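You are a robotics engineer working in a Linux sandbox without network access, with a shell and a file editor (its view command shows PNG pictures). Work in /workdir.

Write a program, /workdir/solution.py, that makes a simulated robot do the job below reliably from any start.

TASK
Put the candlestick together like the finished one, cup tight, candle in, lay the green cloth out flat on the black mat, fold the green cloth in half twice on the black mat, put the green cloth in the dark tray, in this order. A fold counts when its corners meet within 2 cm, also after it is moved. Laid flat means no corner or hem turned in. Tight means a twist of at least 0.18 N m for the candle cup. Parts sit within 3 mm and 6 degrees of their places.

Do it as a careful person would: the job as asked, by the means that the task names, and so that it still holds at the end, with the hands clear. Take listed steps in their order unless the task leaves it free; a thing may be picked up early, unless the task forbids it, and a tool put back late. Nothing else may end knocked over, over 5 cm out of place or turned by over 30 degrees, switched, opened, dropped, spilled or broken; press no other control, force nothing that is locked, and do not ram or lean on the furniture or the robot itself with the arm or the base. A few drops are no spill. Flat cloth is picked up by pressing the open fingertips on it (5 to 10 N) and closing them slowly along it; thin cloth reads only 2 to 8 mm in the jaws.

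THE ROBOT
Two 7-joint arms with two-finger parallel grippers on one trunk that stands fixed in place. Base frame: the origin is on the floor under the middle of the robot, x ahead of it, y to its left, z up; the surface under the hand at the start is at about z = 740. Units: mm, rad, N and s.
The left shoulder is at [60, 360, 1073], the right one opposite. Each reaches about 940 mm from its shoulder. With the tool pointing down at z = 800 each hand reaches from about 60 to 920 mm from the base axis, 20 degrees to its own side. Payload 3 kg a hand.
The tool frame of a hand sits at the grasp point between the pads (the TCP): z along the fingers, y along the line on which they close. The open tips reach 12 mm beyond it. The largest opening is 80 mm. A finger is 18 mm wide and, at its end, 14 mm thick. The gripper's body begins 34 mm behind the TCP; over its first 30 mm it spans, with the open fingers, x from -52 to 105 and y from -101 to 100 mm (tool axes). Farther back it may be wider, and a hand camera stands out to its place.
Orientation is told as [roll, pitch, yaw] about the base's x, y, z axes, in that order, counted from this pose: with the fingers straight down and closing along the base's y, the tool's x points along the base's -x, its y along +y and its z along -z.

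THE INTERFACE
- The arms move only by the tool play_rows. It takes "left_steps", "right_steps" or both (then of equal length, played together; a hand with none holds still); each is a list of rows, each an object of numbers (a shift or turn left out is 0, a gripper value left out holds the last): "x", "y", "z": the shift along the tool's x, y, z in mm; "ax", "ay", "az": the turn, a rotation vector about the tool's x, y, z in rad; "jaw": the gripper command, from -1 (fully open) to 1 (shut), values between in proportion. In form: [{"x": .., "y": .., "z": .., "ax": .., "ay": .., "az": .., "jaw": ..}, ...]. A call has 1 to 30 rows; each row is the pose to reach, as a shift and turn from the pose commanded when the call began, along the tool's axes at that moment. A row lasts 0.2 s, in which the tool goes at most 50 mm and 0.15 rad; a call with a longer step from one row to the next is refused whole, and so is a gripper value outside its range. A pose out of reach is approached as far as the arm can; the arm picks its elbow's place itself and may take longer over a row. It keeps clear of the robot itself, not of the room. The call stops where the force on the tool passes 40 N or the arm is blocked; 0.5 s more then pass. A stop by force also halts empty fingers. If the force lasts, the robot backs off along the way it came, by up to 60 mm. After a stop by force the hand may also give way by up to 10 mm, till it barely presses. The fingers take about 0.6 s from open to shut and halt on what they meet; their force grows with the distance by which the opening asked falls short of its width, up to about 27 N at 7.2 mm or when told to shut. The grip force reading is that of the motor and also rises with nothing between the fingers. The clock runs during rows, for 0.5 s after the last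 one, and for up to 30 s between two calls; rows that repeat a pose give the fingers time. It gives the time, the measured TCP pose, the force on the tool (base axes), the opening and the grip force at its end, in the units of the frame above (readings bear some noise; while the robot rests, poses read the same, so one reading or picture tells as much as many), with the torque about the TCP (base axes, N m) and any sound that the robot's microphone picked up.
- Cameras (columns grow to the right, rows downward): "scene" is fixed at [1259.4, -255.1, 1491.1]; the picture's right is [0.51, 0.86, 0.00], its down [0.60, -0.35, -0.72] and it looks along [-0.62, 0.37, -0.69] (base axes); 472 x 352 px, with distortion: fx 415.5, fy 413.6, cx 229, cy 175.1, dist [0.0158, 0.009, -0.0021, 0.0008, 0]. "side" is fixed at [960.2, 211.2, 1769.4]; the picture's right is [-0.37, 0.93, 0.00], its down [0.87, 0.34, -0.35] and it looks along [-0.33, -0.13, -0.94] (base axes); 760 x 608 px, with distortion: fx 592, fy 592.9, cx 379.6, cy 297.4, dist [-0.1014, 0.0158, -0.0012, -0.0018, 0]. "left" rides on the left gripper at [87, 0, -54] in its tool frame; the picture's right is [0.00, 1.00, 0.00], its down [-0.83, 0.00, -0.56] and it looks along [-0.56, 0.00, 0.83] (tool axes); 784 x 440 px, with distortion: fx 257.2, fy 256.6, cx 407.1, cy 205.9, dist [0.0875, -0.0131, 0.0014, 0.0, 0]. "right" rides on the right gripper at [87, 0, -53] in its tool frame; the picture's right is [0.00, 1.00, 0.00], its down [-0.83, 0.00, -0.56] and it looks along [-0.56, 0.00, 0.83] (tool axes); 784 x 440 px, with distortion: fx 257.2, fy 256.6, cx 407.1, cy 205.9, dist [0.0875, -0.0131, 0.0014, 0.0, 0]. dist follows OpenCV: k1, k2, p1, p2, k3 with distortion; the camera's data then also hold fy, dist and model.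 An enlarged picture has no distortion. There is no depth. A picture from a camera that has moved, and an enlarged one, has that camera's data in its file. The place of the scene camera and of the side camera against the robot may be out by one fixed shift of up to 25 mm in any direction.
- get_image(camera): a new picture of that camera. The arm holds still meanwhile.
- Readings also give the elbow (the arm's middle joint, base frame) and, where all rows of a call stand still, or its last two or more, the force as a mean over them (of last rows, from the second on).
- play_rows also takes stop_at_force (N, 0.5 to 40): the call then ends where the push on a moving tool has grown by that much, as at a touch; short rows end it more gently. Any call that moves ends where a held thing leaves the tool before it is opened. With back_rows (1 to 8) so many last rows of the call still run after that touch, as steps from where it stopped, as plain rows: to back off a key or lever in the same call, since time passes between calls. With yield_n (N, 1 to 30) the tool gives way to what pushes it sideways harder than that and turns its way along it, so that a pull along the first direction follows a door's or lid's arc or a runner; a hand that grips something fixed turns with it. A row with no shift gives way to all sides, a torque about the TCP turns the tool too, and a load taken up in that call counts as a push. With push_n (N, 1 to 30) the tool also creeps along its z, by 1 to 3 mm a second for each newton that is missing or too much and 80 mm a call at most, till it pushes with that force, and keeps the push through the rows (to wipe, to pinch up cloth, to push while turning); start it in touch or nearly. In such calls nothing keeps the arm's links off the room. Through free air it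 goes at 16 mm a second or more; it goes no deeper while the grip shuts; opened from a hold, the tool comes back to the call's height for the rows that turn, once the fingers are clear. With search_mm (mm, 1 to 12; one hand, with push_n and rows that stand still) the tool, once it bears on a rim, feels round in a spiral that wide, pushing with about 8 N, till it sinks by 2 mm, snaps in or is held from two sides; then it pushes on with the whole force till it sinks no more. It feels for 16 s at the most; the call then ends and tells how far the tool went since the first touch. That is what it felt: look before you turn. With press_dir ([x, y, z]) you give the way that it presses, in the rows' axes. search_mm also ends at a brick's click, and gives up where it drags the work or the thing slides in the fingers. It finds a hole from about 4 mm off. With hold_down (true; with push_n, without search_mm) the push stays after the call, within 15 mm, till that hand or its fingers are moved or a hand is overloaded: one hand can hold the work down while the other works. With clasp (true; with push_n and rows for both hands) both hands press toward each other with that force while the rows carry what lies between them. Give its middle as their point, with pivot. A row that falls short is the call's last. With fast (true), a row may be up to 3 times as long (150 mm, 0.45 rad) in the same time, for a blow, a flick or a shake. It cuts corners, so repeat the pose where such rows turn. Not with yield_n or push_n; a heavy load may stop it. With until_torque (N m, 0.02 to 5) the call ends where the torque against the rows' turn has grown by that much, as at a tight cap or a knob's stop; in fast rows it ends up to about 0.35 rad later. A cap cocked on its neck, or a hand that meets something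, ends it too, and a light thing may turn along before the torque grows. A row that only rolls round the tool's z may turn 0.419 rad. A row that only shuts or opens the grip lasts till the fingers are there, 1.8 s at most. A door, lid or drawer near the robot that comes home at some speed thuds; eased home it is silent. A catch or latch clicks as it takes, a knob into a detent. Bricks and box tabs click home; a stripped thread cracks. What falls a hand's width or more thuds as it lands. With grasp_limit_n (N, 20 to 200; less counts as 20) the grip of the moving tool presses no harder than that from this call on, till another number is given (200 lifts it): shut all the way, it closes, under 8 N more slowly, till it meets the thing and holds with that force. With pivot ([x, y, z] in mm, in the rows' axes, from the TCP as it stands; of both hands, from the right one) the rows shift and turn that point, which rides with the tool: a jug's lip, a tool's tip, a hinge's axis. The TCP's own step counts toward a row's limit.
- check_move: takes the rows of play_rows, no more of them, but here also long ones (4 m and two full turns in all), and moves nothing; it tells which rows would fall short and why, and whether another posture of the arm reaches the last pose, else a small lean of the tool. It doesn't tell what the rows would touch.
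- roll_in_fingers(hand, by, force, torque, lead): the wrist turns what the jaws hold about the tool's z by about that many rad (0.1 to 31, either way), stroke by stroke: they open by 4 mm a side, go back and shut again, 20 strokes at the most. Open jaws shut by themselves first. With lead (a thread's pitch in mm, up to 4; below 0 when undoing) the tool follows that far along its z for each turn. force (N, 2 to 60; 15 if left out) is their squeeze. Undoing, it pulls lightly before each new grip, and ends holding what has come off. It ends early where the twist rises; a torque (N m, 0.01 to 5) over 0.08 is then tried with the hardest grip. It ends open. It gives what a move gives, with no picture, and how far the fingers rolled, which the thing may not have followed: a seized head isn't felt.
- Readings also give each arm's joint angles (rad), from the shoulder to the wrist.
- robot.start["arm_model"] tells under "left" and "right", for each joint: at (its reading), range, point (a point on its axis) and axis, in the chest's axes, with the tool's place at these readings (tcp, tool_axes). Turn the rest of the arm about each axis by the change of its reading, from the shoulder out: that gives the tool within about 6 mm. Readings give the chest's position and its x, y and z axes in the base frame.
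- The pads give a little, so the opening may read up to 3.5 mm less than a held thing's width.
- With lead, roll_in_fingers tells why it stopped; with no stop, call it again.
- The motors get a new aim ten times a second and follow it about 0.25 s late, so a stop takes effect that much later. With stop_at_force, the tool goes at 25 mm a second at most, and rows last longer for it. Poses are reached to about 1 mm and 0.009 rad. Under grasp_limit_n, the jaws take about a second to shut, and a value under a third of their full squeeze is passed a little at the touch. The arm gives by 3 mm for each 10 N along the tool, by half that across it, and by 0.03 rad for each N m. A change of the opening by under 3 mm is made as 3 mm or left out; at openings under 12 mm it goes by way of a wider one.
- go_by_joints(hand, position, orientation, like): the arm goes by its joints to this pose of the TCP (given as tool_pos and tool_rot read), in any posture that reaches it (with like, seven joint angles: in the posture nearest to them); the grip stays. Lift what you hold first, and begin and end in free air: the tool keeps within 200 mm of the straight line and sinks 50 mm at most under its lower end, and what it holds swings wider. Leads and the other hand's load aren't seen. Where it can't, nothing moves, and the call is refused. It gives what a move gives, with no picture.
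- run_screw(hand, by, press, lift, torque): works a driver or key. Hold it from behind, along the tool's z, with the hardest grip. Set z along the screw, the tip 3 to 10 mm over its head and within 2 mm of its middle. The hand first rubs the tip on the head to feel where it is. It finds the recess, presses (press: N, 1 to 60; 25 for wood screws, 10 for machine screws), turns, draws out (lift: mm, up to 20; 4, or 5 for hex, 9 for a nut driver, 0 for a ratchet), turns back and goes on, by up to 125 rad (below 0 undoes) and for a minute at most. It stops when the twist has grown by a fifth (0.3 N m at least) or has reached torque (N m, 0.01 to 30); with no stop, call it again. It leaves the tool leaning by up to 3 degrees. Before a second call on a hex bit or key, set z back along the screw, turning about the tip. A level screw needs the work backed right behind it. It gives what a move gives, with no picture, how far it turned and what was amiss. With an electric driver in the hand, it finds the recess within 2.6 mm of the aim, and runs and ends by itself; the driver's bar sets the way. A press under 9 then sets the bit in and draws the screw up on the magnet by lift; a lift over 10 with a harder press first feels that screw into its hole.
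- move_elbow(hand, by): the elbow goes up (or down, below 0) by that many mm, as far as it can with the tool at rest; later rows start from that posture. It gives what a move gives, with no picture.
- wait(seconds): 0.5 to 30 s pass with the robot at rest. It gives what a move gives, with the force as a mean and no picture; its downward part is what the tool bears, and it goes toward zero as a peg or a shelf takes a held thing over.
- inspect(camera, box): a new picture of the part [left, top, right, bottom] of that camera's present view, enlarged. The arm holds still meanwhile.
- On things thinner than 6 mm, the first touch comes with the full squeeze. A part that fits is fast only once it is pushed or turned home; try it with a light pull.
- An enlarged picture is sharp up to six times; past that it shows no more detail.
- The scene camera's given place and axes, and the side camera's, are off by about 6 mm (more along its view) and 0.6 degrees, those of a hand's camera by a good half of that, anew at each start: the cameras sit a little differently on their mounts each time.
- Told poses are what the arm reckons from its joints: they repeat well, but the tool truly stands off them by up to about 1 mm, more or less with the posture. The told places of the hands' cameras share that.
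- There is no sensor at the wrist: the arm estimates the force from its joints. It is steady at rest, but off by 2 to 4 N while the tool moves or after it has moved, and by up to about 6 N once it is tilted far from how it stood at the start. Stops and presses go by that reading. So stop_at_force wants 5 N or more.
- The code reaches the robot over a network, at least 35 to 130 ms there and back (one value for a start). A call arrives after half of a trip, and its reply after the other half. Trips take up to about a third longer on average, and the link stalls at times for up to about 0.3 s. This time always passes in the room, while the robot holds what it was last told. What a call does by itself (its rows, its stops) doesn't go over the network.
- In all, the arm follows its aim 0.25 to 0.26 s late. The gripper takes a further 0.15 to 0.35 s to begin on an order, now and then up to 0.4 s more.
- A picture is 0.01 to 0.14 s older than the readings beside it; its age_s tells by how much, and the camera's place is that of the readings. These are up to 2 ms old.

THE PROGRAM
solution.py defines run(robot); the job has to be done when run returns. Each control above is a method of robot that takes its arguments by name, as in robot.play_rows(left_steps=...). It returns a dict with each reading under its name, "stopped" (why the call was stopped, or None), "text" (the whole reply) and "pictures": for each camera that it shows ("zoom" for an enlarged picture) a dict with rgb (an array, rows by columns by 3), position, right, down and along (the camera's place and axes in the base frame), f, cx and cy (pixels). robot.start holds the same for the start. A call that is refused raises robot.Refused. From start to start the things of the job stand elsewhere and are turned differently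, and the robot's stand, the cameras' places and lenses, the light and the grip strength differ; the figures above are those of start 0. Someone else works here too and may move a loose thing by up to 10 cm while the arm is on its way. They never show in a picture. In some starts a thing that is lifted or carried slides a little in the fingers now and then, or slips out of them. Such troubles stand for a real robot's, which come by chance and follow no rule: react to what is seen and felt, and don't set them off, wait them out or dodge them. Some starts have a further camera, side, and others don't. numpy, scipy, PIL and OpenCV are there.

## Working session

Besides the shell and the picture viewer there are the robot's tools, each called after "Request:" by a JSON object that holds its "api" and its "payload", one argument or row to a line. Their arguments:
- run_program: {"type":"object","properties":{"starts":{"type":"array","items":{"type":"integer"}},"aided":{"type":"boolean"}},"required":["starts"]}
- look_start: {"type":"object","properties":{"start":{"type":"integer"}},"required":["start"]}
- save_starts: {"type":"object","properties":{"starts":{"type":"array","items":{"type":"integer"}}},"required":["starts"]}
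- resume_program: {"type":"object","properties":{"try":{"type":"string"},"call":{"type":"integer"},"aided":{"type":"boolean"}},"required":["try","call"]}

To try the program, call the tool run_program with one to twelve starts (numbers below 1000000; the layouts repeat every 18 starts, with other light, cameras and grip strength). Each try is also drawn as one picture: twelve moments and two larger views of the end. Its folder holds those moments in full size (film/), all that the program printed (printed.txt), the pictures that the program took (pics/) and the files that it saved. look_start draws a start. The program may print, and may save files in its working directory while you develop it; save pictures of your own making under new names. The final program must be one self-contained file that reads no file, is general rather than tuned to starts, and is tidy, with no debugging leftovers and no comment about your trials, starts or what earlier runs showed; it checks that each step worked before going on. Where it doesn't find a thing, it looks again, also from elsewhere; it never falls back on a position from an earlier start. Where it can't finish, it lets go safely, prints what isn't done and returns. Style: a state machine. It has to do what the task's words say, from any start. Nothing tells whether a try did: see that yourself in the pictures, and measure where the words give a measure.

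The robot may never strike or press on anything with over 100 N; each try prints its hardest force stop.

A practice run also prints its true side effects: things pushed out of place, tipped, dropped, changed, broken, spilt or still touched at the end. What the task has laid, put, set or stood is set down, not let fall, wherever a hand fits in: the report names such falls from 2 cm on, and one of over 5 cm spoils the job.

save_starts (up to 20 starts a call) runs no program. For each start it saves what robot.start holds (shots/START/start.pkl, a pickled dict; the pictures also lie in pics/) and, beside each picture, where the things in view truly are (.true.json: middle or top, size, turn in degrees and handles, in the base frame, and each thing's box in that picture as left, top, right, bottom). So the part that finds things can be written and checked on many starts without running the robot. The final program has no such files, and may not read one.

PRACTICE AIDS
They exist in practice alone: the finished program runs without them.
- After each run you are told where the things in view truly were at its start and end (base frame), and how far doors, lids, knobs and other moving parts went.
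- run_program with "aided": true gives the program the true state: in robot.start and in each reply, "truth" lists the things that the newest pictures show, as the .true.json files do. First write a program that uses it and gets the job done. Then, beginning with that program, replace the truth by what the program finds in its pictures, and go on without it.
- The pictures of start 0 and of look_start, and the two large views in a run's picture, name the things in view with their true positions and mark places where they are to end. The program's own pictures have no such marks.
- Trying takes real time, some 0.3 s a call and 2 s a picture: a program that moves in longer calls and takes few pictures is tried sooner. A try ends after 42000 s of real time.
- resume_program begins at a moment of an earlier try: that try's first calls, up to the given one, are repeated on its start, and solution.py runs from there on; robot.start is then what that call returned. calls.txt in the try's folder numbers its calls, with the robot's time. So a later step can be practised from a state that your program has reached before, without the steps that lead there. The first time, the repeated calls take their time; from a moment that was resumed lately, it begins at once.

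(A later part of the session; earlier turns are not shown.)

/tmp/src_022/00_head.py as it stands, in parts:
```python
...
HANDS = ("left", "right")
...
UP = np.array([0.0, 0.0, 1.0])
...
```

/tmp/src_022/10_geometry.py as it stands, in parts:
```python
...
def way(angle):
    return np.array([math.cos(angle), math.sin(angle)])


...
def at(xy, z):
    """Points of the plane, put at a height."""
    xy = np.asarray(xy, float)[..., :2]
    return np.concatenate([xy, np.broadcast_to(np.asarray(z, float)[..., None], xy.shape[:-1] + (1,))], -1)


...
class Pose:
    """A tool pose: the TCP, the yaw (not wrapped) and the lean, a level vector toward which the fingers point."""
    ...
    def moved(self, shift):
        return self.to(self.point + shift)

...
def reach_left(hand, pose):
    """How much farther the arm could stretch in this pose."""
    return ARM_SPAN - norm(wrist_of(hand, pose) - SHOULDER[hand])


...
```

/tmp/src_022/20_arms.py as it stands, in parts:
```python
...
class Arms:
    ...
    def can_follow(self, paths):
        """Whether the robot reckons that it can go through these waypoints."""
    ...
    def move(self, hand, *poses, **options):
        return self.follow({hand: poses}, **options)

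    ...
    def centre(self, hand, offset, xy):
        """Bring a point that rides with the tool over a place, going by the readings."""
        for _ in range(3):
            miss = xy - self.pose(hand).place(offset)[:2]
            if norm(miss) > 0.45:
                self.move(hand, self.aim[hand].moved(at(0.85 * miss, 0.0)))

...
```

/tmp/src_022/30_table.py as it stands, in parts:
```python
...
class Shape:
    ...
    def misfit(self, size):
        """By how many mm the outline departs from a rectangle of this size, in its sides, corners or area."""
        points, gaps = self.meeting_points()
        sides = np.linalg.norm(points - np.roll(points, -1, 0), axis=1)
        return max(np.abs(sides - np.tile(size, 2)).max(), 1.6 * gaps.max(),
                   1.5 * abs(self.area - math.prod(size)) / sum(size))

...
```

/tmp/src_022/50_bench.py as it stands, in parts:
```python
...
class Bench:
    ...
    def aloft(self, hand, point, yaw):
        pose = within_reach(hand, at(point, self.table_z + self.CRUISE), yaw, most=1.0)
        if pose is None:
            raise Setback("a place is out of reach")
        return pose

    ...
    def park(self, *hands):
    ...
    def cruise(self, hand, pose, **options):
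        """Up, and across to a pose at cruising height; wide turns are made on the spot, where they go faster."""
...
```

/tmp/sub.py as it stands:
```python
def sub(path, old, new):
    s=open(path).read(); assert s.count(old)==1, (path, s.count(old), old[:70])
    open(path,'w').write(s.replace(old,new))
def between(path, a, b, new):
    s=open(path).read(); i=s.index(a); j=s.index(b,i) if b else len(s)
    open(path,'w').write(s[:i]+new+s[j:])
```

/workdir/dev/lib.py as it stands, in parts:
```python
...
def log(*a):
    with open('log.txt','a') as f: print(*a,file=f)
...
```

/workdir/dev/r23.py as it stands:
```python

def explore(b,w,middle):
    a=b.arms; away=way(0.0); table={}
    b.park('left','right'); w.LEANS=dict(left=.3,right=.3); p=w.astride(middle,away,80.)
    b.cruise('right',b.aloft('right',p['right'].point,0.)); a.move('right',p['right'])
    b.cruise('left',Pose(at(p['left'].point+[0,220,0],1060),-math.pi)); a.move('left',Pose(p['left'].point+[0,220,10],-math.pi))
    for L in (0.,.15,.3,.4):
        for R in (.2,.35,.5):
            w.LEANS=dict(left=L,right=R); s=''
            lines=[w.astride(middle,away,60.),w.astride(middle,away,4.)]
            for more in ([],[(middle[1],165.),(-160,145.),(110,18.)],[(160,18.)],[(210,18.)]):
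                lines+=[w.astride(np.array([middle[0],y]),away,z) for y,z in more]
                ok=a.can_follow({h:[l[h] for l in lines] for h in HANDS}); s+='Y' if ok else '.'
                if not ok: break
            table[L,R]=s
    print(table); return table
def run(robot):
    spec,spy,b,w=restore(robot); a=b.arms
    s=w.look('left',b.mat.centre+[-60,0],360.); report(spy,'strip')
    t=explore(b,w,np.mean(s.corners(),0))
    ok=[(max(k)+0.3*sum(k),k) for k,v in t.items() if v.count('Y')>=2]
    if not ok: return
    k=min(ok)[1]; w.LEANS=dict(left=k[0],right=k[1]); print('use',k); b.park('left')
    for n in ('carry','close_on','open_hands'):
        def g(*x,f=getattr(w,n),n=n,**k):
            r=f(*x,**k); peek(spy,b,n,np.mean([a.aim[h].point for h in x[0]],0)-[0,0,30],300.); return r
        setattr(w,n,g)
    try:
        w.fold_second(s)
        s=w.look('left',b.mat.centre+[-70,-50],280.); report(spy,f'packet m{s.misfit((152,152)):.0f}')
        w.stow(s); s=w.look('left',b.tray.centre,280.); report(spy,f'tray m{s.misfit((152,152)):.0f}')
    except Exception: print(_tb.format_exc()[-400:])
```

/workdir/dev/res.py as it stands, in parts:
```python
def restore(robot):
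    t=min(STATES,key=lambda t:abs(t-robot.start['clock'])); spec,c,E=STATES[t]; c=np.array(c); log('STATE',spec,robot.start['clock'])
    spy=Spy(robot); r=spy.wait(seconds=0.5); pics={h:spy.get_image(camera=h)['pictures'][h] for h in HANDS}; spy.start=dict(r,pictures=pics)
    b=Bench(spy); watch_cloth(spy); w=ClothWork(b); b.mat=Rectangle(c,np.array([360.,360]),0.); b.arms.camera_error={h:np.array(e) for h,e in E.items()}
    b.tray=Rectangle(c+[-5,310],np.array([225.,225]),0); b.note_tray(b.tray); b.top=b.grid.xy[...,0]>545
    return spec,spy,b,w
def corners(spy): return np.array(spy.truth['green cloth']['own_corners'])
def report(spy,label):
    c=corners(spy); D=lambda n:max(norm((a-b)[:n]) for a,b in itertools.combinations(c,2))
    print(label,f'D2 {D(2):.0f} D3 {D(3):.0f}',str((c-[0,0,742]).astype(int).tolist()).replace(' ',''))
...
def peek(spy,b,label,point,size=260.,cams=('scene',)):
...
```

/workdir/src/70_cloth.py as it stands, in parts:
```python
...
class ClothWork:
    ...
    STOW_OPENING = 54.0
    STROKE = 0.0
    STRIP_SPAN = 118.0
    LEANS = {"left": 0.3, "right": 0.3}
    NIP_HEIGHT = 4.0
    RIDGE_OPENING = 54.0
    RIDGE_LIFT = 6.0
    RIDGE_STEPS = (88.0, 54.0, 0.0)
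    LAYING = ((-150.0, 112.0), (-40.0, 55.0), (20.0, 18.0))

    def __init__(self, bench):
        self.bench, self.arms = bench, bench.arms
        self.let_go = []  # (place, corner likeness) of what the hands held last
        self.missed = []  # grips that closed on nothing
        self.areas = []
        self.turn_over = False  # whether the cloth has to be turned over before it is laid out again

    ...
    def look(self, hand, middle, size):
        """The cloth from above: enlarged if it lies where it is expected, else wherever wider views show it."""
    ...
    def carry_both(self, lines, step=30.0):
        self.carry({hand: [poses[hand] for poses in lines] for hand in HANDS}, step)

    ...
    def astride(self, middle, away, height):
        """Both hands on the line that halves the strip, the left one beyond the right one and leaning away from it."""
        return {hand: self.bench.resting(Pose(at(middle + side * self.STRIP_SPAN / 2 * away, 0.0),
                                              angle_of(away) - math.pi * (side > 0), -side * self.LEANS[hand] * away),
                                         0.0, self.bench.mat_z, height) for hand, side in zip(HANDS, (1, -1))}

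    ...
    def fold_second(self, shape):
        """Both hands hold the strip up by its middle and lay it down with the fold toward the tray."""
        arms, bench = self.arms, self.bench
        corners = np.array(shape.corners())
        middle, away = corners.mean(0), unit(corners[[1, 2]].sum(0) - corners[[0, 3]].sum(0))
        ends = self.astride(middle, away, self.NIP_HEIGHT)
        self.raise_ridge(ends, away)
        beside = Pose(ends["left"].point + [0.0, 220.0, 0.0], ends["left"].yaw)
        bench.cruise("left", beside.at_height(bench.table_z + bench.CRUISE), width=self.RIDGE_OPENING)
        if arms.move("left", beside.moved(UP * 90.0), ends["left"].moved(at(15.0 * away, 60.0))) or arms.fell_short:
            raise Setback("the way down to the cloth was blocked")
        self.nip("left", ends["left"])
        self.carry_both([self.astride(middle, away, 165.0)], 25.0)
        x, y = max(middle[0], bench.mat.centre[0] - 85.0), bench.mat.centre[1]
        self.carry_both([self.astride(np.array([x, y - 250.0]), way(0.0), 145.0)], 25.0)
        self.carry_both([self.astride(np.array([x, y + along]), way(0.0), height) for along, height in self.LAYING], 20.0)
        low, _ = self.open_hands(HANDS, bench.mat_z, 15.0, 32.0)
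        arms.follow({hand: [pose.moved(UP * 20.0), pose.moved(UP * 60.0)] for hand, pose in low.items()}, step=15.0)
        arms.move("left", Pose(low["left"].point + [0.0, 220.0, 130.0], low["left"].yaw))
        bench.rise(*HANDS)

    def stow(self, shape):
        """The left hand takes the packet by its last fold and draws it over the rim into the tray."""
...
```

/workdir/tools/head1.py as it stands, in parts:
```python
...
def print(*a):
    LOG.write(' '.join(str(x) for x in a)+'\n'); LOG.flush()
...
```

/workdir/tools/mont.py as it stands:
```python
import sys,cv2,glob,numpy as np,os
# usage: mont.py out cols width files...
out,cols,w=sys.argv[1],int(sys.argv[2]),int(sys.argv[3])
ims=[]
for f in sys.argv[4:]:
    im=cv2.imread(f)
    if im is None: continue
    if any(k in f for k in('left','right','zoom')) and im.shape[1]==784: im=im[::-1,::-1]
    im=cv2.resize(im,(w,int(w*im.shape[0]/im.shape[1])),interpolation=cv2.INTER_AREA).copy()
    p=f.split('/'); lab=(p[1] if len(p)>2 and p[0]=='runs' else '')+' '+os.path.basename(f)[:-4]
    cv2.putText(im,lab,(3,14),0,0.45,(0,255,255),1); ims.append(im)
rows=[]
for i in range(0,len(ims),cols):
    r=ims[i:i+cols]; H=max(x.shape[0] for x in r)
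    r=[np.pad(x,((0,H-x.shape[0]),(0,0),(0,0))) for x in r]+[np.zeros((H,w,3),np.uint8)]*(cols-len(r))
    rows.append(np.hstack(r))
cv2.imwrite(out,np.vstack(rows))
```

```bash
cd /workdir; python - <<'E'
exec(open('/workdir/tools/sub.py').read())
p='/workdir/src/70_cloth.py'
sub(p,'''        x, y = max(middle[0], bench.mat.centre[0] - 85.0), bench.mat.centre[1]
        self.carry_both([self.astride(np.array([x, y - 250.0]), way(0.0), 145.0)], 25.0)
''','''        x, y = bench.mat.centre - [95.0, 150.0]
        self.carry_both([self.astride(np.array([x, y]), way(0.0), 150.0)], 25.0)
''')
sub(p,'((-150.0, 112.0), (-40.0, 55.0), (20.0, 18.0))','((60.0, 120.0), (125.0, 68.0), (170.0, 25.0), (195.0, 18.0))')
sub(p,'ends["left"].moved(at(15.0 * away, 60.0))','ends["left"].moved(UP * 60.0)')
open('/workdir/dev/r23.py','w').write('''
def explore(b,w,middle):
    a=b.arms; away=way(0.0); table={}
    b.park('left','right'); w.LEANS=dict(left=.3,right=.3); p=w.astride(middle,away,80.)
    b.cruise('right',b.aloft('right',p['right'].point,0.)); a.move('right',p['right'])
    b.cruise('left',Pose(at(p['left'].point+[0,220,0],1060),-math.pi)); a.move('left',Pose(p['left'].point+[0,220,10],-math.pi))
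    log('joints',a.reading['left_joint angles'],a.reading['right_joint angles'])
    for L in (0.,.1,.2,.3):
        for R in (.15,.3,.42,.55):
            w.LEANS=dict(left=L,right=R); s=''
            for more in ([(middle[0],middle[1],4.)],[(665,85,4.)],[(665,-60,150.)],[(665,135,18.)],[(665,180,18.)]):
                lines=[w.astride(np.array([more[0][0],85.]),away,60.)]+[w.astride(np.array([x,y]),away,z) for x,y,z in more]
                if min(reach_left(h,l[h]) for l in lines for h in HANDS)<-8: s+='r'; continue
                log('ASK',L,R,more); s+='Y' if a.can_follow({h:[l[h] for l in lines] for h in HANDS}) else '.'
            table[L,R]=s
    print(table); return table
def run(robot):
    spec,spy,b,w=restore(robot); a=b.arms
    s=w.look('left',b.mat.centre+[-60,0],360.); report(spy,'strip')
    t=explore(b,w,np.mean(s.corners(),0))
    ok=[(max(k)+0.3*sum(k),k) for k,v in t.items() if v[:4]=='YYYY']
    if not ok: return
    k=min(ok)[1]; w.LEANS=dict(left=k[0],right=k[1]); print('use',k); b.park('left')
    for n in ('carry','close_on','open_hands'):
        def g(*x,f=getattr(w,n),n=n,**k):
            r=f(*x,**k); peek(spy,b,n,np.mean([a.aim[h].point for h in x[0]],0)-[0,0,30],300.); return r
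        setattr(w,n,g)
    try:
        w.fold_second(s)
        s=w.look('left',b.mat.centre+[-70,-10],280.); report(spy,f'packet m{s.misfit((152,152)):.0f}')
        w.stow(s); s=w.look('left',b.tray.centre,280.); report(spy,f'tray m{s.misfit((152,152)):.0f}')
    except Exception: print(_tb.format_exc()[-400:])
''')
E
python tools/build.py lib dbg states res r23; cd /tmp/w; timeout 400 python /workdir/tools/dry_job.py 2 0 2>&1 | sed -n '/fold_second/,/open_further/p' | grep -v reach | sed -n '30,70p'
```

```text
2602 lines
   l [745.  87. 758.] -3.11 [-0.3 -0. ] w 2 low 2 room 30
   l [745.  87. 758.] -3.11 [-0.3 -0. ] w 2 low 2 room 30
   l [745.  87. 919.] -3.11 [-0.3 -0. ] w 2 low 163 room 30
   r [627.  83. 919.] 0.03 [0.3 0. ] w 2 low 163 room 30
   l [724. -60. 904.] -3.14 [-0.3  0. ] w 2 low 148 room 30
   r [606. -60. 904.] 0.0 [0.3 0. ] w 2 low 148 room 30
   l [724. 135. 772.] -3.14 [-0.3  0. ] w 2 low 16 room 30
   r [606. 135. 772.] 0.0 [0.3 0. ] w 2 low 16 room 30
   l [724. 135. 769.] -3.14 [-0.3  0. ] w 2 low 13 room 30
   r [606. 135. 769.] 0.0 [0.3 0. ] w 2 low 13 room 30
   l [724. 135. 769.] -3.14 [-0.3  0. ] w 32 low 13 room 30
   r [606. 135. 769.] 0.0 [0.3 0. ] w 32 low 13 room 30
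   l [724. 135. 829.] -3.14 [-0.3  0. ] w 32 low 73 room 30
   r [606. 135. 829.] 0.0 [0.3 0. ] w 32 low 73 room 30
   l [724. 355. 899.] -3.14 [-0.  0.] w 32 low 145 room 30
   l [ 724.  355. 1058.] -3.14 [-0.  0.] w 32 low 304 room 30
   r [ 606.  135. 1058.] 0.0 [0.3 0. ] w 32 low 302 room 30
   r [ 530. -300. 1058.] 0.0 [0. 0.] w 32 low 304 room 30
   l [ 641.   90. 1054.] -3.14 [0.4 0. ] w 80 low 297 room 30
CLOTH stow 185
   l [ 641.   90. 1054.] -0.27 [0.4 0. ] w 54 low 293 room 30
   l [ 688.  108. 1058.] 0.03 [-0. -0.] w 54 low 304 room 30
   l [688. 108. 766.] 0.03 [-0. -0.] w 54 low 12 room 30
   l [688. 108. 757.] 0.03 [-0. -0.] w 54 low 3 room 30
   l [688. 108. 757.] 0.03 [-0. -0.] w 2 low 3 room 30
   l [688. 108. 757.] 0.03 [-0. -0.] w 2 low 3 room 30
   l [688. 108. 782.] 0.03 [-0. -0.] w 2 low 28 room 30
   l [756. 325. 802.] 0.0 [0. 0.] w 2 low 48 room 25
   l [756. 408. 774.] 0.0 [0. 0.] w 2 low 20 room 30
   l [756. 408. 771.] 0.0 [0. 0.] w 2 low 17 room 30
   l [756. 408. 771.] 0.0 [0. 0.] w 24 low 17 room 30
   l [756. 428. 831.] 0.0 [0. 0.] w 24 low 77 room 30
   l [ 756.  428. 1058.] 0.0 [0. 0.] w 24 low 304 room 30
   l [ 756.  428. 1058.] -2.84 [0. 0.] w 80 low 304 room 30
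   l [ 682.  396. 1054.] -3.14 [ 0.4 -0. ] w 80 low 297 room 30
   l [ 755.  389. 1058.] -1.54 [ 0. -0.] w 64 low 304 room 30
   l [755. 389. 769.] -1.54 [ 0. -0.] w 64 low 15 room 30
   l [755. 389. 760.] -1.54 [ 0. -0.] w 64 low 6 room 30
   l [755. 389. 760.] -1.54 [ 0. -0.] w 2 low 6 room 30
   l [755. 389. 760.] -1.54 [ 0. -0.] w 2 low 6 room 30
   l [755. 389. 785.] -1.54 [ 0. -0.] w 2 low 31 room 30
```

Request:
{"api": "resume_program", "payload": {
  "try": "016_start0",
  "call": 100,
  "aided": true
}}

```text
start 0: the program ran to its end; ended at 355 s after 157 calls; force stops 0; side effects: none; picture: runs/023_start0/film.png
truly, at the start (base frame, mm): candlestick foot middle [786.0, -171.0, 810.0], turned -88.0 degrees; brass ball middle [637.0, -140.0, 753.0], turned -65.0 degrees; brass stem middle [710.0, -231.0, 765.0], turned -103.0 degrees; brass collar middle [877.0, -162.0, 748.0], turned -92.0 degrees; drip pan middle [631.0, -229.0, 748.0], turned -99.0 degrees; red candle middle [869.0, -250.0, 790.0], turned -60.0 degrees; candle cup middle [701.0, -284.0, 758.0], turned 167.0 degrees; green cloth middle [759.0, 109.0, 764.0], its own corners [[753.0, 122.0, 743.0], [726.0, 14.0, 744.0], [723.0, 123.0, 762.0], [767.0, 234.0, 743.0]], 20% lying open; black mat top [760.0, 90.0, 742.0], turned -90.0 degrees; dark tray top [755.0, 400.0, 745.0], turned -90.0 degrees; mallet rest middle [700.0, -382.0, 768.0], turned -90.0 degrees; mallet rest middle [700.0, -438.0, 768.0], turned -90.0 degrees; gong post middle [850.0, -382.0, 857.0], turned -90.0 degrees; red crest middle [772.0, -410.0, 771.0], turned -90.0 degrees; gong post middle [850.0, -438.0, 857.0], turned -90.0 degrees; drilled parts block middle [775.0, -410.0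, 751.0], turned -90.0 degrees
truly, at the end (base frame, mm): candlestick foot middle [613.0, -346.0, 810.0], turned -86.0 degrees; brass ball middle [637.0, -140.0, 753.0], turned -65.0 degrees; brass stem middle [710.0, -231.0, 765.0], turned -103.0 degrees; brass collar middle [877.0, -162.0, 748.0], turned -92.0 degrees; drip pan middle [631.0, -229.0, 748.0], turned -99.0 degrees; red candle middle [869.0, -250.0, 790.0], turned -60.0 degrees; candle cup middle [701.0, -284.0, 758.0], turned 167.0 degrees; green cloth middle [752.0, 376.0, 750.0], its own corners [[686.0, 298.0, 750.0], [680.0, 315.0, 753.0], [681.0, 312.0, 746.0], [692.0, 299.0, 746.0]], 26% lying open; black mat top [760.0, 90.0, 742.0], turned -90.0 degrees; dark tray top [755.0, 400.0, 745.0], turned -90.0 degrees; dark tray middle [755.0, 400.0, 752.0], turned -90.0 degrees; mallet rest middle [700.0, -382.0, 768.0], turned -90.0 degrees; mallet rest middle [700.0, -438.0, 768.0], turned -90.0 degrees; folded blue t-shirt middle [728.0, 657.0, 771.0], turned -89.0 degrees; red crest middle [772.0, -410.0, 771.0], turned -90.0 degrees; gong post middle [850.0, -382.0, 857.0], turned -90.0 degrees
strip D2 298 D3 298 [[621,-66,2],[616,-64,1],[615,232,10],[620,231,6]]
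{(0.0, 0.15): '.....', (0.0, 0.3): '.....', (0.0, 0.42): '.....', (0.0, 0.55): 'YYYYY', (0.1, 0.15): '.....', (0.1, 0.3): '.....', (0.1, 0.42): 'YY.YY', (0.1, 0.55): 'YYYYY', (0.2, 0.15): '..r..', (0.2, 0.3): '.Yr..', (0.2, 0.42): 'YYrYY', (0.2, 0.55): 'YYrYY', (0.3, 0.15): '..r..', (0.3, 0.3): '.YrYY', (0.3, 0.42): 'YYrYY', (0.3, 0.55): 'YYrYY'}
use (0.0, 0.55)
close_on w80.1,2.9 D2 294 D3 294 [[638,-65,2],[633,-63,1],[631,229,10],[634,228,7]]
carry w80.1,3.4 D2 287 D3 287 [[640,-60,2],[636,-58,1],[632,227,10],[635,227,7]]
carry w80.1,4.4 D2 277 D3 277 [[636,-54,2],[632,-51,1],[631,223,10],[633,223,7]]
carry w80.1,4.7 D2 266 D3 266 [[627,-47,2],[624,-45,1],[626,219,10],[629,219,7]]
carry w4.2,4.7 D2 22 D3 23 [[638,79,26],[636,79,32],[632,100,34],[642,96,28]]
carry w4.2,4.7 D2 24 D3 24 [[616,-65,11],[615,-66,17],[610,-43,19],[620,-48,13]]
carry w4.2,4.7 D2 22 D3 23 [[612,2,4],[609,3,8],[604,23,1],[618,8,1]]
open_hands w32.0,31.7 D2 22 D3 23 [[612,2,4],[609,3,8],[604,23,1],[618,8,1]]
packet m4 D2 22 D3 23 [[612,2,5],[608,4,8],[604,23,1],[618,8,1]]
close_on w3.9,31.7 D2 23 D3 24 [[608,21,4],[603,35,7],[600,43,1],[614,27,1]]
carry w3.9,31.7 D2 21 D3 21 [[687,222,4],[683,238,4],[681,241,1],[694,225,1]]
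carry w3.9,31.7 D2 21 D3 22 [[686,298,8],[680,316,11],[681,313,4],[692,299,4]]
open_hands w23.9,31.7 D2 20 D3 21 [[686,298,8],[680,315,11],[681,312,4],[692,299,4]]
tray m11 D2 20 D3 21 [[686,298,8],[680,315,11],[681,312,4],[692,299,4]]
```

```bash
cd /workdir; ls runs/023_start0; python tools/mont.py view/a.png 4 460 runs/023_start0/snap_*.png runs/023_start0/top_0*.png
```

```text
calls.txt
film
film.png
log.txt
pics
printed.txt
snap_01.png
snap_02.png
snap_03.png
snap_04.png
snap_05.png
snap_06.png
snap_07.png
snap_08.png
snap_09.png
snap_10.png
snap_11.png
snap_12.png
solution.py
top_01.png
top_02.png
top_03.png
```

View /workdir/view/a.png

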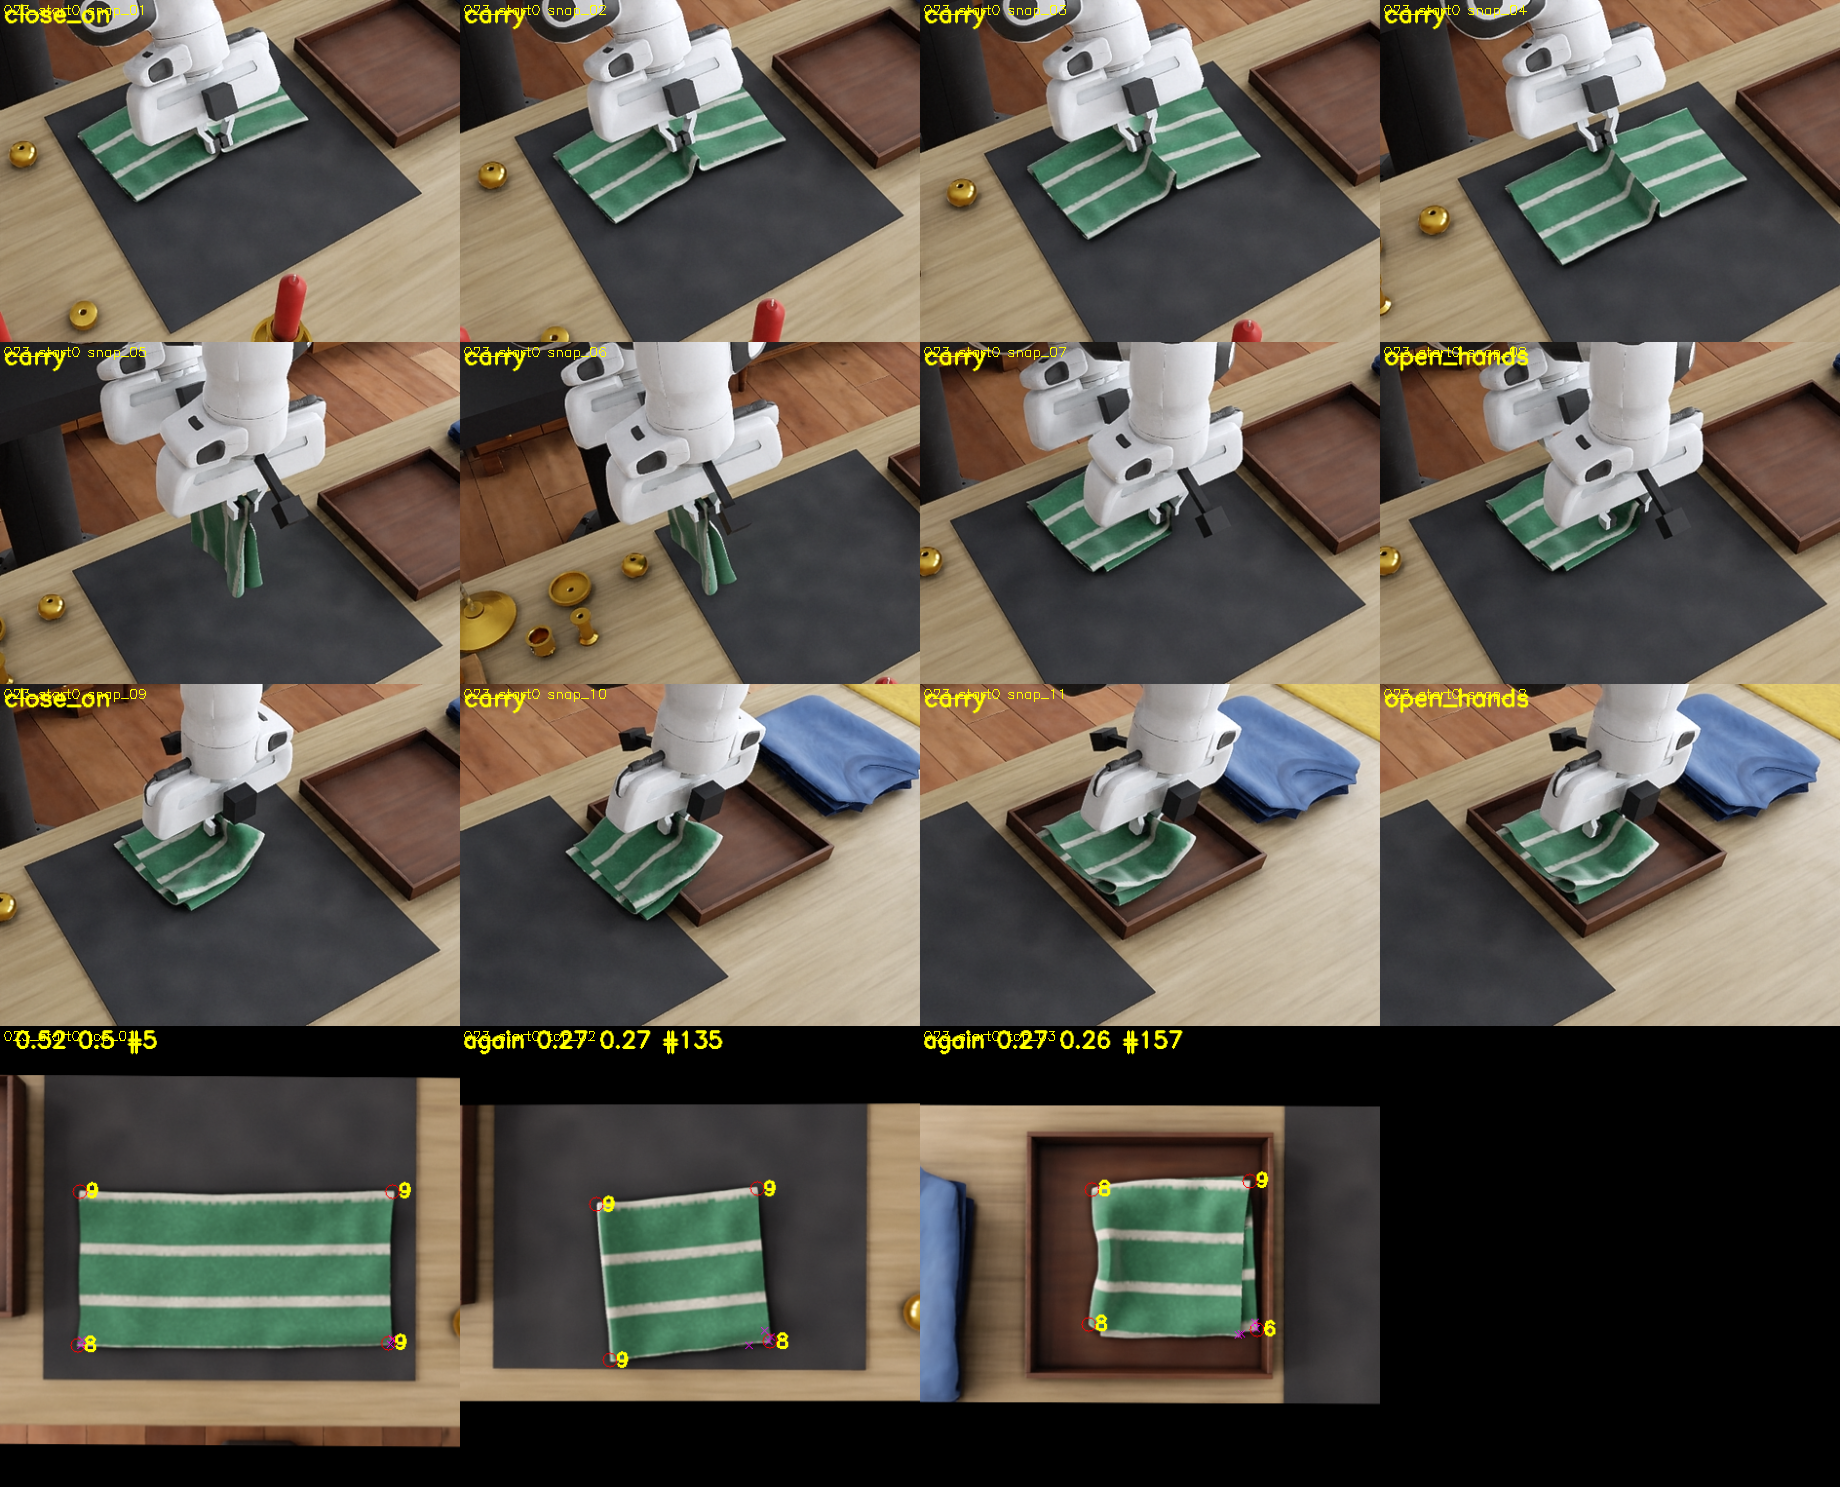

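```bash
cd /workdir
grep -v "check_move\|ASK" runs/023_start0/log.txt | cut -c1-260 | sed -n '1,4p;14,75p'; python tools/mont.py view/a.png 2 900 runs/023_start0/snap_0{4,5,7,8}.png
```

```text
STATE 016_start0:100 212.8
  #1 wait {'seconds': 0.5} t=213.9 rt=1269
  #2 get_image {'camera': 'left'} t=213.9 rt=1271
  #3 get_image {'camera': 'right'} t=213.9 rt=1274
  #10 play_rows {} t=228.6 rt=1321 |l n6 [748.7, 304.4, 845.6] [-0.002, 0.002, -3.14] F[0.4, -0.2, 0.0] T[0.12, 0.22, -0.17] w80.1 g0.0
joints [0.169, 0.712, -0.103, 1.628, 0.089, 0.805, -3.112] [0.592, 0.742, 0.094, 1.667, -0.482, 0.545, 1.044]
  #83 play_rows {} t=236.2 rt=1401 |l n5 [748.1, 305.3, 1059.7] [-0.002, 0.003, -3.14] F[0.9, 0.0, -2.4] T[0.15, 0.15, -0.06] w80.1 g0.2
  #84 play_rows {} t=238.7 rt=1407 |l n6 [531.2, 399.3, 1059.7] [-0.002, 0.003, -3.142] F[0.6, 1.0, -0.2] T[0.15, 0.2, -0.07] w80.1 g0.1
> pinch 10.0
  #85 play_rows {} t=240.7 rt=1414 |r n7 [629.0, 83.9, 1060.0] [0.002, -0.299, 0.002] F[1.3, 1.0, 1.4] T[0.09, 0.04, -0.03] w32.0 g0.2
  #86 play_rows {} t=241.9 rt=1418 |r n3 [747.0, 83.5, 1060.3] [0.126, -0.183, -0.033] F[1.0, 0.8, 0.9] T[-0.04, 0.09, -0.06] w50.2 g0.0
  #87 play_rows {} t=244.3 rt=1428 |r n8 [747.9, 83.2, 775.8] [0.0, -0.548, -0.02] F[1.0, 1.4, 2.7] T[-0.13, 0.11, 0.02] w50.2 g0.1
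> close_on 10.0
  #88 play_rows {} t=245.1 rt=1436 |r n1 [748.0, 83.0, 766.9] [0.002, -0.548, -0.02] F[0.1, 0.0, 3.4] T[0.05, 0.15, 0.11] w50.2 g0.1
  #89 play_rows {'push_n': 7.0, 'grasp_limit_n': 200.0} t=248.7 rt=1488 |r n7 [754.2, 83.6, 758.2] [0.002, -0.552, -0.019] F[-0.5, 0.7, 6.9] T[-0.06, -0.05, 0.05] w2.9 g27.4
  #90 play_rows {} t=249.4 rt=1500 |r n1 [754.2, 83.6, 758.2] [0.004, -0.552, -0.019] F[-0.7, 0.7, 6.7] T[-0.06, -0.08, 0.05] w2.9 g26.9
  #91 play_rows {} t=250.2 rt=1516 |r n1 [753.8, 83.2, 765.1] [0.002, -0.55, -0.019] F[0.0, 1.5, 0.1] T[-0.15, -0.22, -0.03] w2.9 g26.9
closed {'right': (2.9, 26.9)}
  #92 get_image {'camera': 'scene'} t=250.2 rt=1519
  #93 inspect {'camera': 'scene', 'box': [117, 136, 382, 333]} t=250.2 rt=1522
pinched {'right': (2.9, array([747.9,  83.5]), array([0., 1.]), -0.0)}
  #94 play_rows {} t=252.2 rt=1544 |r n1 [754.0, 83.3, 765.5] [0.002, -0.55, -0.019] F[-0.5, 1.6, 0.9] T[-0.17, -0.21, -0.01] w54.3 g0.0
  #95 play_rows {} t=253.3 rt=1550 |r n2 [718.1, 83.9, 774.1] [-0.002, -0.55, -0.024] F[2.0, 1.6, 0.7] T[-0.05, -0.04, -0.11] w54.3 g0.0
  #96 play_rows {} t=254.3 rt=1554 |r n2 [718.3, 84.4, 765.6] [-0.002, -0.548, -0.016] F[0.3, 1.1, 2.5] T[0.02, -0.1, 0.03] w54.3 g0.1
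  #97 play_rows {} t=256.9 rt=1577 |r n5 [718.3, 84.5, 765.6] [-0.002, -0.548, -0.016] F[0.2, 1.4, 2.5] T[0.01, -0.1, 0.02] w3.4 g26.9
  #98 play_rows {} t=257.7 rt=1587 |r n1 [718.3, 84.4, 765.6] [-0.002, -0.548, -0.016] F[0.4, 1.2, 2.4] T[0.03, -0.09, 0.03] w3.4 g27.3
  #99 play_rows {} t=258.5 rt=1598 |r n1 [717.4, 84.7, 771.4] [-0.002, -0.548, -0.016] F[0.1, 1.9, 1.2] T[-0.05, -0.1, -0.11] w3.4 g26.6
  #100 inspect {'camera': 'scene', 'box': [112, 127, 369, 318]} t=258.5 rt=1600
  #101 play_rows {} t=260.0 rt=1616 |r n1 [717.5, 84.5, 771.3] [-0.002, -0.548, -0.016] F[0.0, 1.8, 1.2] T[-0.06, -0.12, -0.12] w54.1 g0.0
  #102 play_rows {} t=261.1 rt=1619 |r n2 [683.7, 84.6, 775.6] [0.002, -0.552, -0.026] F[1.4, -0.4, -0.2] T[0.19, -0.09, 0.1] w54.1 g0.0
  #103 play_rows {} t=262.1 rt=1623 |r n2 [684.0, 84.6, 765.6] [0.001, -0.55, -0.026] F[0.1, 0.7, 1.8] T[0.11, -0.11, 0.08] w54.1 g0.1
  #104 play_rows {} t=269.0 rt=1701 |r n5 [684.2, 84.6, 764.8] [0.002, -0.55, -0.017] F[-0.9, 1.3, 1.8] T[0.03, -0.14, 0.01] w4.4 g6.3
  #105 play_rows {} t=269.8 rt=1711 |r n1 [684.2, 84.6, 764.8] [0.002, -0.55, -0.017] F[-1.2, 1.3, 1.9] T[0.03, -0.15, 0.01] w4.4 g6.4
  #106 play_rows {} t=270.6 rt=1720 |r n1 [683.9, 84.3, 771.0] [0.002, -0.55, -0.016] F[1.9, 0.5, 2.1] T[0.18, 0.09, -0.01] w4.4 g6.2
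  #107 inspect {'camera': 'scene', 'box': [108, 120, 357, 306]} t=270.6 rt=1722
  #108 play_rows {} t=272.0 rt=1739 |r n1 [683.8, 84.4, 770.9] [0.002, -0.55, -0.017] F[1.6, 0.3, 2.8] T[0.14, 0.09, 0.0] w53.6 g0.0
  #109 play_rows {} t=273.4 rt=1744 |r n3 [629.3, 86.2, 775.5] [-0.001, -0.55, -0.023] F[0.3, -0.2, 1.2] T[0.2, 0.02, 0.08] w53.6 g0.0
  #110 play_rows {} t=274.3 rt=1751 |r n2 [629.4, 85.8, 765.3] [-0.004, -0.548, -0.023] F[-1.5, -0.5, 3.8] T[0.14, 0.01, 0.13] w53.6 g0.0
  #111 play_rows {} t=286.5 rt=1880 |r n5 [629.4, 85.8, 765.4] [-0.004, -0.548, -0.023] F[-1.3, -0.4, 3.7] T[0.14, 0.01, 0.12] w4.7 g4.6
  #112 play_rows {} t=287.3 rt=1890 |r n1 [629.4, 85.8, 765.4] [-0.004, -0.548, -0.023] F[-1.1, -0.4, 3.5] T[0.14, 0.02, 0.12] w4.7 g4.3
  #113 play_rows {} t=288.1 rt=1901 |r n1 [629.4, 85.8, 765.4] [-0.004, -0.548, -0.023] F[-1.2, -0.3, 3.6] T[0.14, 0.02, 0.12] w4.7 g5.0
  #114 inspect {'camera': 'scene', 'box': [102, 111, 340, 288]} t=288.1 rt=1903
  #115 play_rows {} t=290.8 rt=1937 |l n6 [747.0, 305.5, 1060.3] [-0.002, -0.004, 3.124] F[1.0, -0.3, -1.7] T[-0.01, 0.13, -0.13] w54.1 g0.1
  #116 play_rows {} t=294.6 rt=1985 |l n12 [747.8, 83.7, 818.2] [0.0, 0.0, 3.119] F[0.4, 0.6, -0.5] T[0.12, 0.17, -0.1] w54.1 g0.1
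  #117 play_rows {} t=296.5 rt=2011 |l n3 [748.2, 82.3, 768.0] [0.0, 0.0, 3.119] F[-0.5, 1.5, -1.1] T[-0.09, 0.07, 0.0] w54.1 g0.0
  #118 play_rows {} t=297.5 rt=2024 |l n2 [747.6, 82.7, 758.0] [0.0, -0.002, 3.119] F[1.0, 1.0, 0.0] T[0.11, 0.1, -0.05] w54.1 g0.1
  #119 play_rows {} t=301.1 rt=2081 |l n5 [747.8, 83.2, 758.1] [0.0, 0.0, 3.117] F[1.5, 0.7, -0.6] T[0.07, 0.21, -0.11] w4.2 g26.7
  #120 play_rows {} t=301.9 rt=2094 |l n1 [747.8, 83.2, 758.1] [0.0, 0.0, 3.117] F[1.5, 0.7, -0.6] T[0.07, 0.21, -0.11] w4.2 g27.2
  #121 play_rows {} t=305.2 rt=2149 |l n7 [747.4, 83.9, 918.2] [0.0, -0.002, 3.119] F[0.5, 1.0, -1.4] T[0.09, 0.19, -0.02] w4.2 g26.4 |r n7 [629.5, 85.7, 921.8] [0.0, -0.551, -0.021] F[1.5, 0.3, 1.8] T[0.02, 0.09, 0.03] w4.7 g4.9
  #122 inspect {'camera': 'scene', 'box': [100, 69, 370, 270]} t=305.2 rt=2152
  #123 play_rows {} t=307.1 rt=2180 |l n6 [724.3, -59.8, 904.5] [-0.002, 0.003, -3.138] F[0.5, 1.2, -0.8] T[-0.04, 0.13, -0.07] w4.2 g26.8 |r n6 [605.8, -60.4, 906.7] [0.004, -0.557, -0.002] F[0.8, 1.0, 1.7] T[0.01, 0.12, 0.02] w4.7 g4.0
  #124 inspect {'camera': 'scene', 'box': [22, 87, 305, 298]} t=307.1 rt=2183
  #125 play_rows {} t=310.8 rt=2253 |l n15 [723.6, 134.2, 772.4] [0.0, 0.003, -3.14] F[0.4, -0.4, -0.2] T[0.17, 0.2, -0.1] w4.2 g26.5 |r n15 [605.4, 134.4, 775.4] [-0.002, -0.551, 0.002] F[0.8, -0.9, 0.4] T[0.15, -0.1, 0.11] w4.7 g4.7
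  #126 inspect {'camera': 'scene', 'box': [127, 110, 367, 289]} t=310.8 rt=2256
  #127 play_rows {} t=311.7 rt=2274 |l n1 [723.8, 134.5, 769.5] [0.0, 0.003, -3.14] F[1.0, 1.0, 1.0] T[0.11, 0.17, 0.02] w4.2 g27.0 |r n1 [605.9, 135.4, 773.0] [0.0, -0.553, 0.004] F[-0.2, -0.3, 1.5] T[0.12, -0.13, 0.08] w4.7 g5.1
  #128 play_rows {} t=312.8 rt=2294 |l n1 [723.9, 134.6, 768.4] [0.0, 0.003, -3.14] F[1.1, 0.4, 0.4] T[0.16, 0.19, 0.0] w32.0 g0.1 |r n1 [605.8, 134.6, 772.7] [0.0, -0.553, 0.004] F[0.5, 0.8, 0.2] T[0.07, -0.11, 0.03] w31.7 g0.0
  #129 inspect {'camera': 'scene', 'box': [127, 111, 367, 289]} t=312.8 rt=2297
  #130 play_rows {} t=314.5 rt=2320 |l n5 [723.7, 134.1, 829.3] [0.0, 0.003, -3.14] F[0.7, 0.6, -2.2] T[0.03, 0.17, 0.04] w32.0 g0.0 |r n5 [605.4, 134.5, 831.5] [0.0, -0.551, 0.004] F[-0.8, 0.3, -0.2] T[0.1, -0.1, 0.11] w31.7 g0.0
  #131 play_rows {} t=316.4 rt=2327 |l n6 [723.6, 355.0, 899.1] [0.0, 0.0, -3.14] F[-0.1, 0.1, -0.6] T[0.12, 0.04, -0.09] w32.0 g0.0
  #132 play_rows {} t=319.2 rt=2336 |l n7 [724.3, 354.5, 1059.6] [-0.002, -0.003, -3.141] F[0.2, 1.0, -0.7] T[0.02, 0.19, -0.01] w32.0 g0.1 |r n7 [605.9, 134.5, 1059.4] [0.0, -0.553, 0.004] F[-0.9, 0.8, 1.8] T[-0.03, -0.05, 0.02] w31.7 g0.0
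> look left 280.0
  #133 play_rows {} t=322.3 rt=2346 |r n11 [529.9, -300.6, 1058.4] [0.001, 0.002, 0.004] F[1.1, 1.0, 1.9] T[0.08, 0.03, -0.03] w31.7 g0.0
  #134 play_rows {} t=324.3 rt=2352 |l n7 [615.6, 80.2, 1056.3] [-0.002, 0.4, -3.136] F[0.3, 0.6, -0.5] T[0.0, 0.04, -0.03] w80.1 g0.0
  #135 inspect {'camera': 'left', 'box': [227, 26, 593, 232]} t=324.3 rt=2354
again area 0.27 truth [[612.0, 2.0, 747.0], [608.0, 4.0, 750.0], [604.0, 23.0, 743.0], [618.0, 8.0, 743.0]] 0.27
RECT 2 135 [672.1  84.9] [153.  157.4] 0.1 0.963 top 760.0
```

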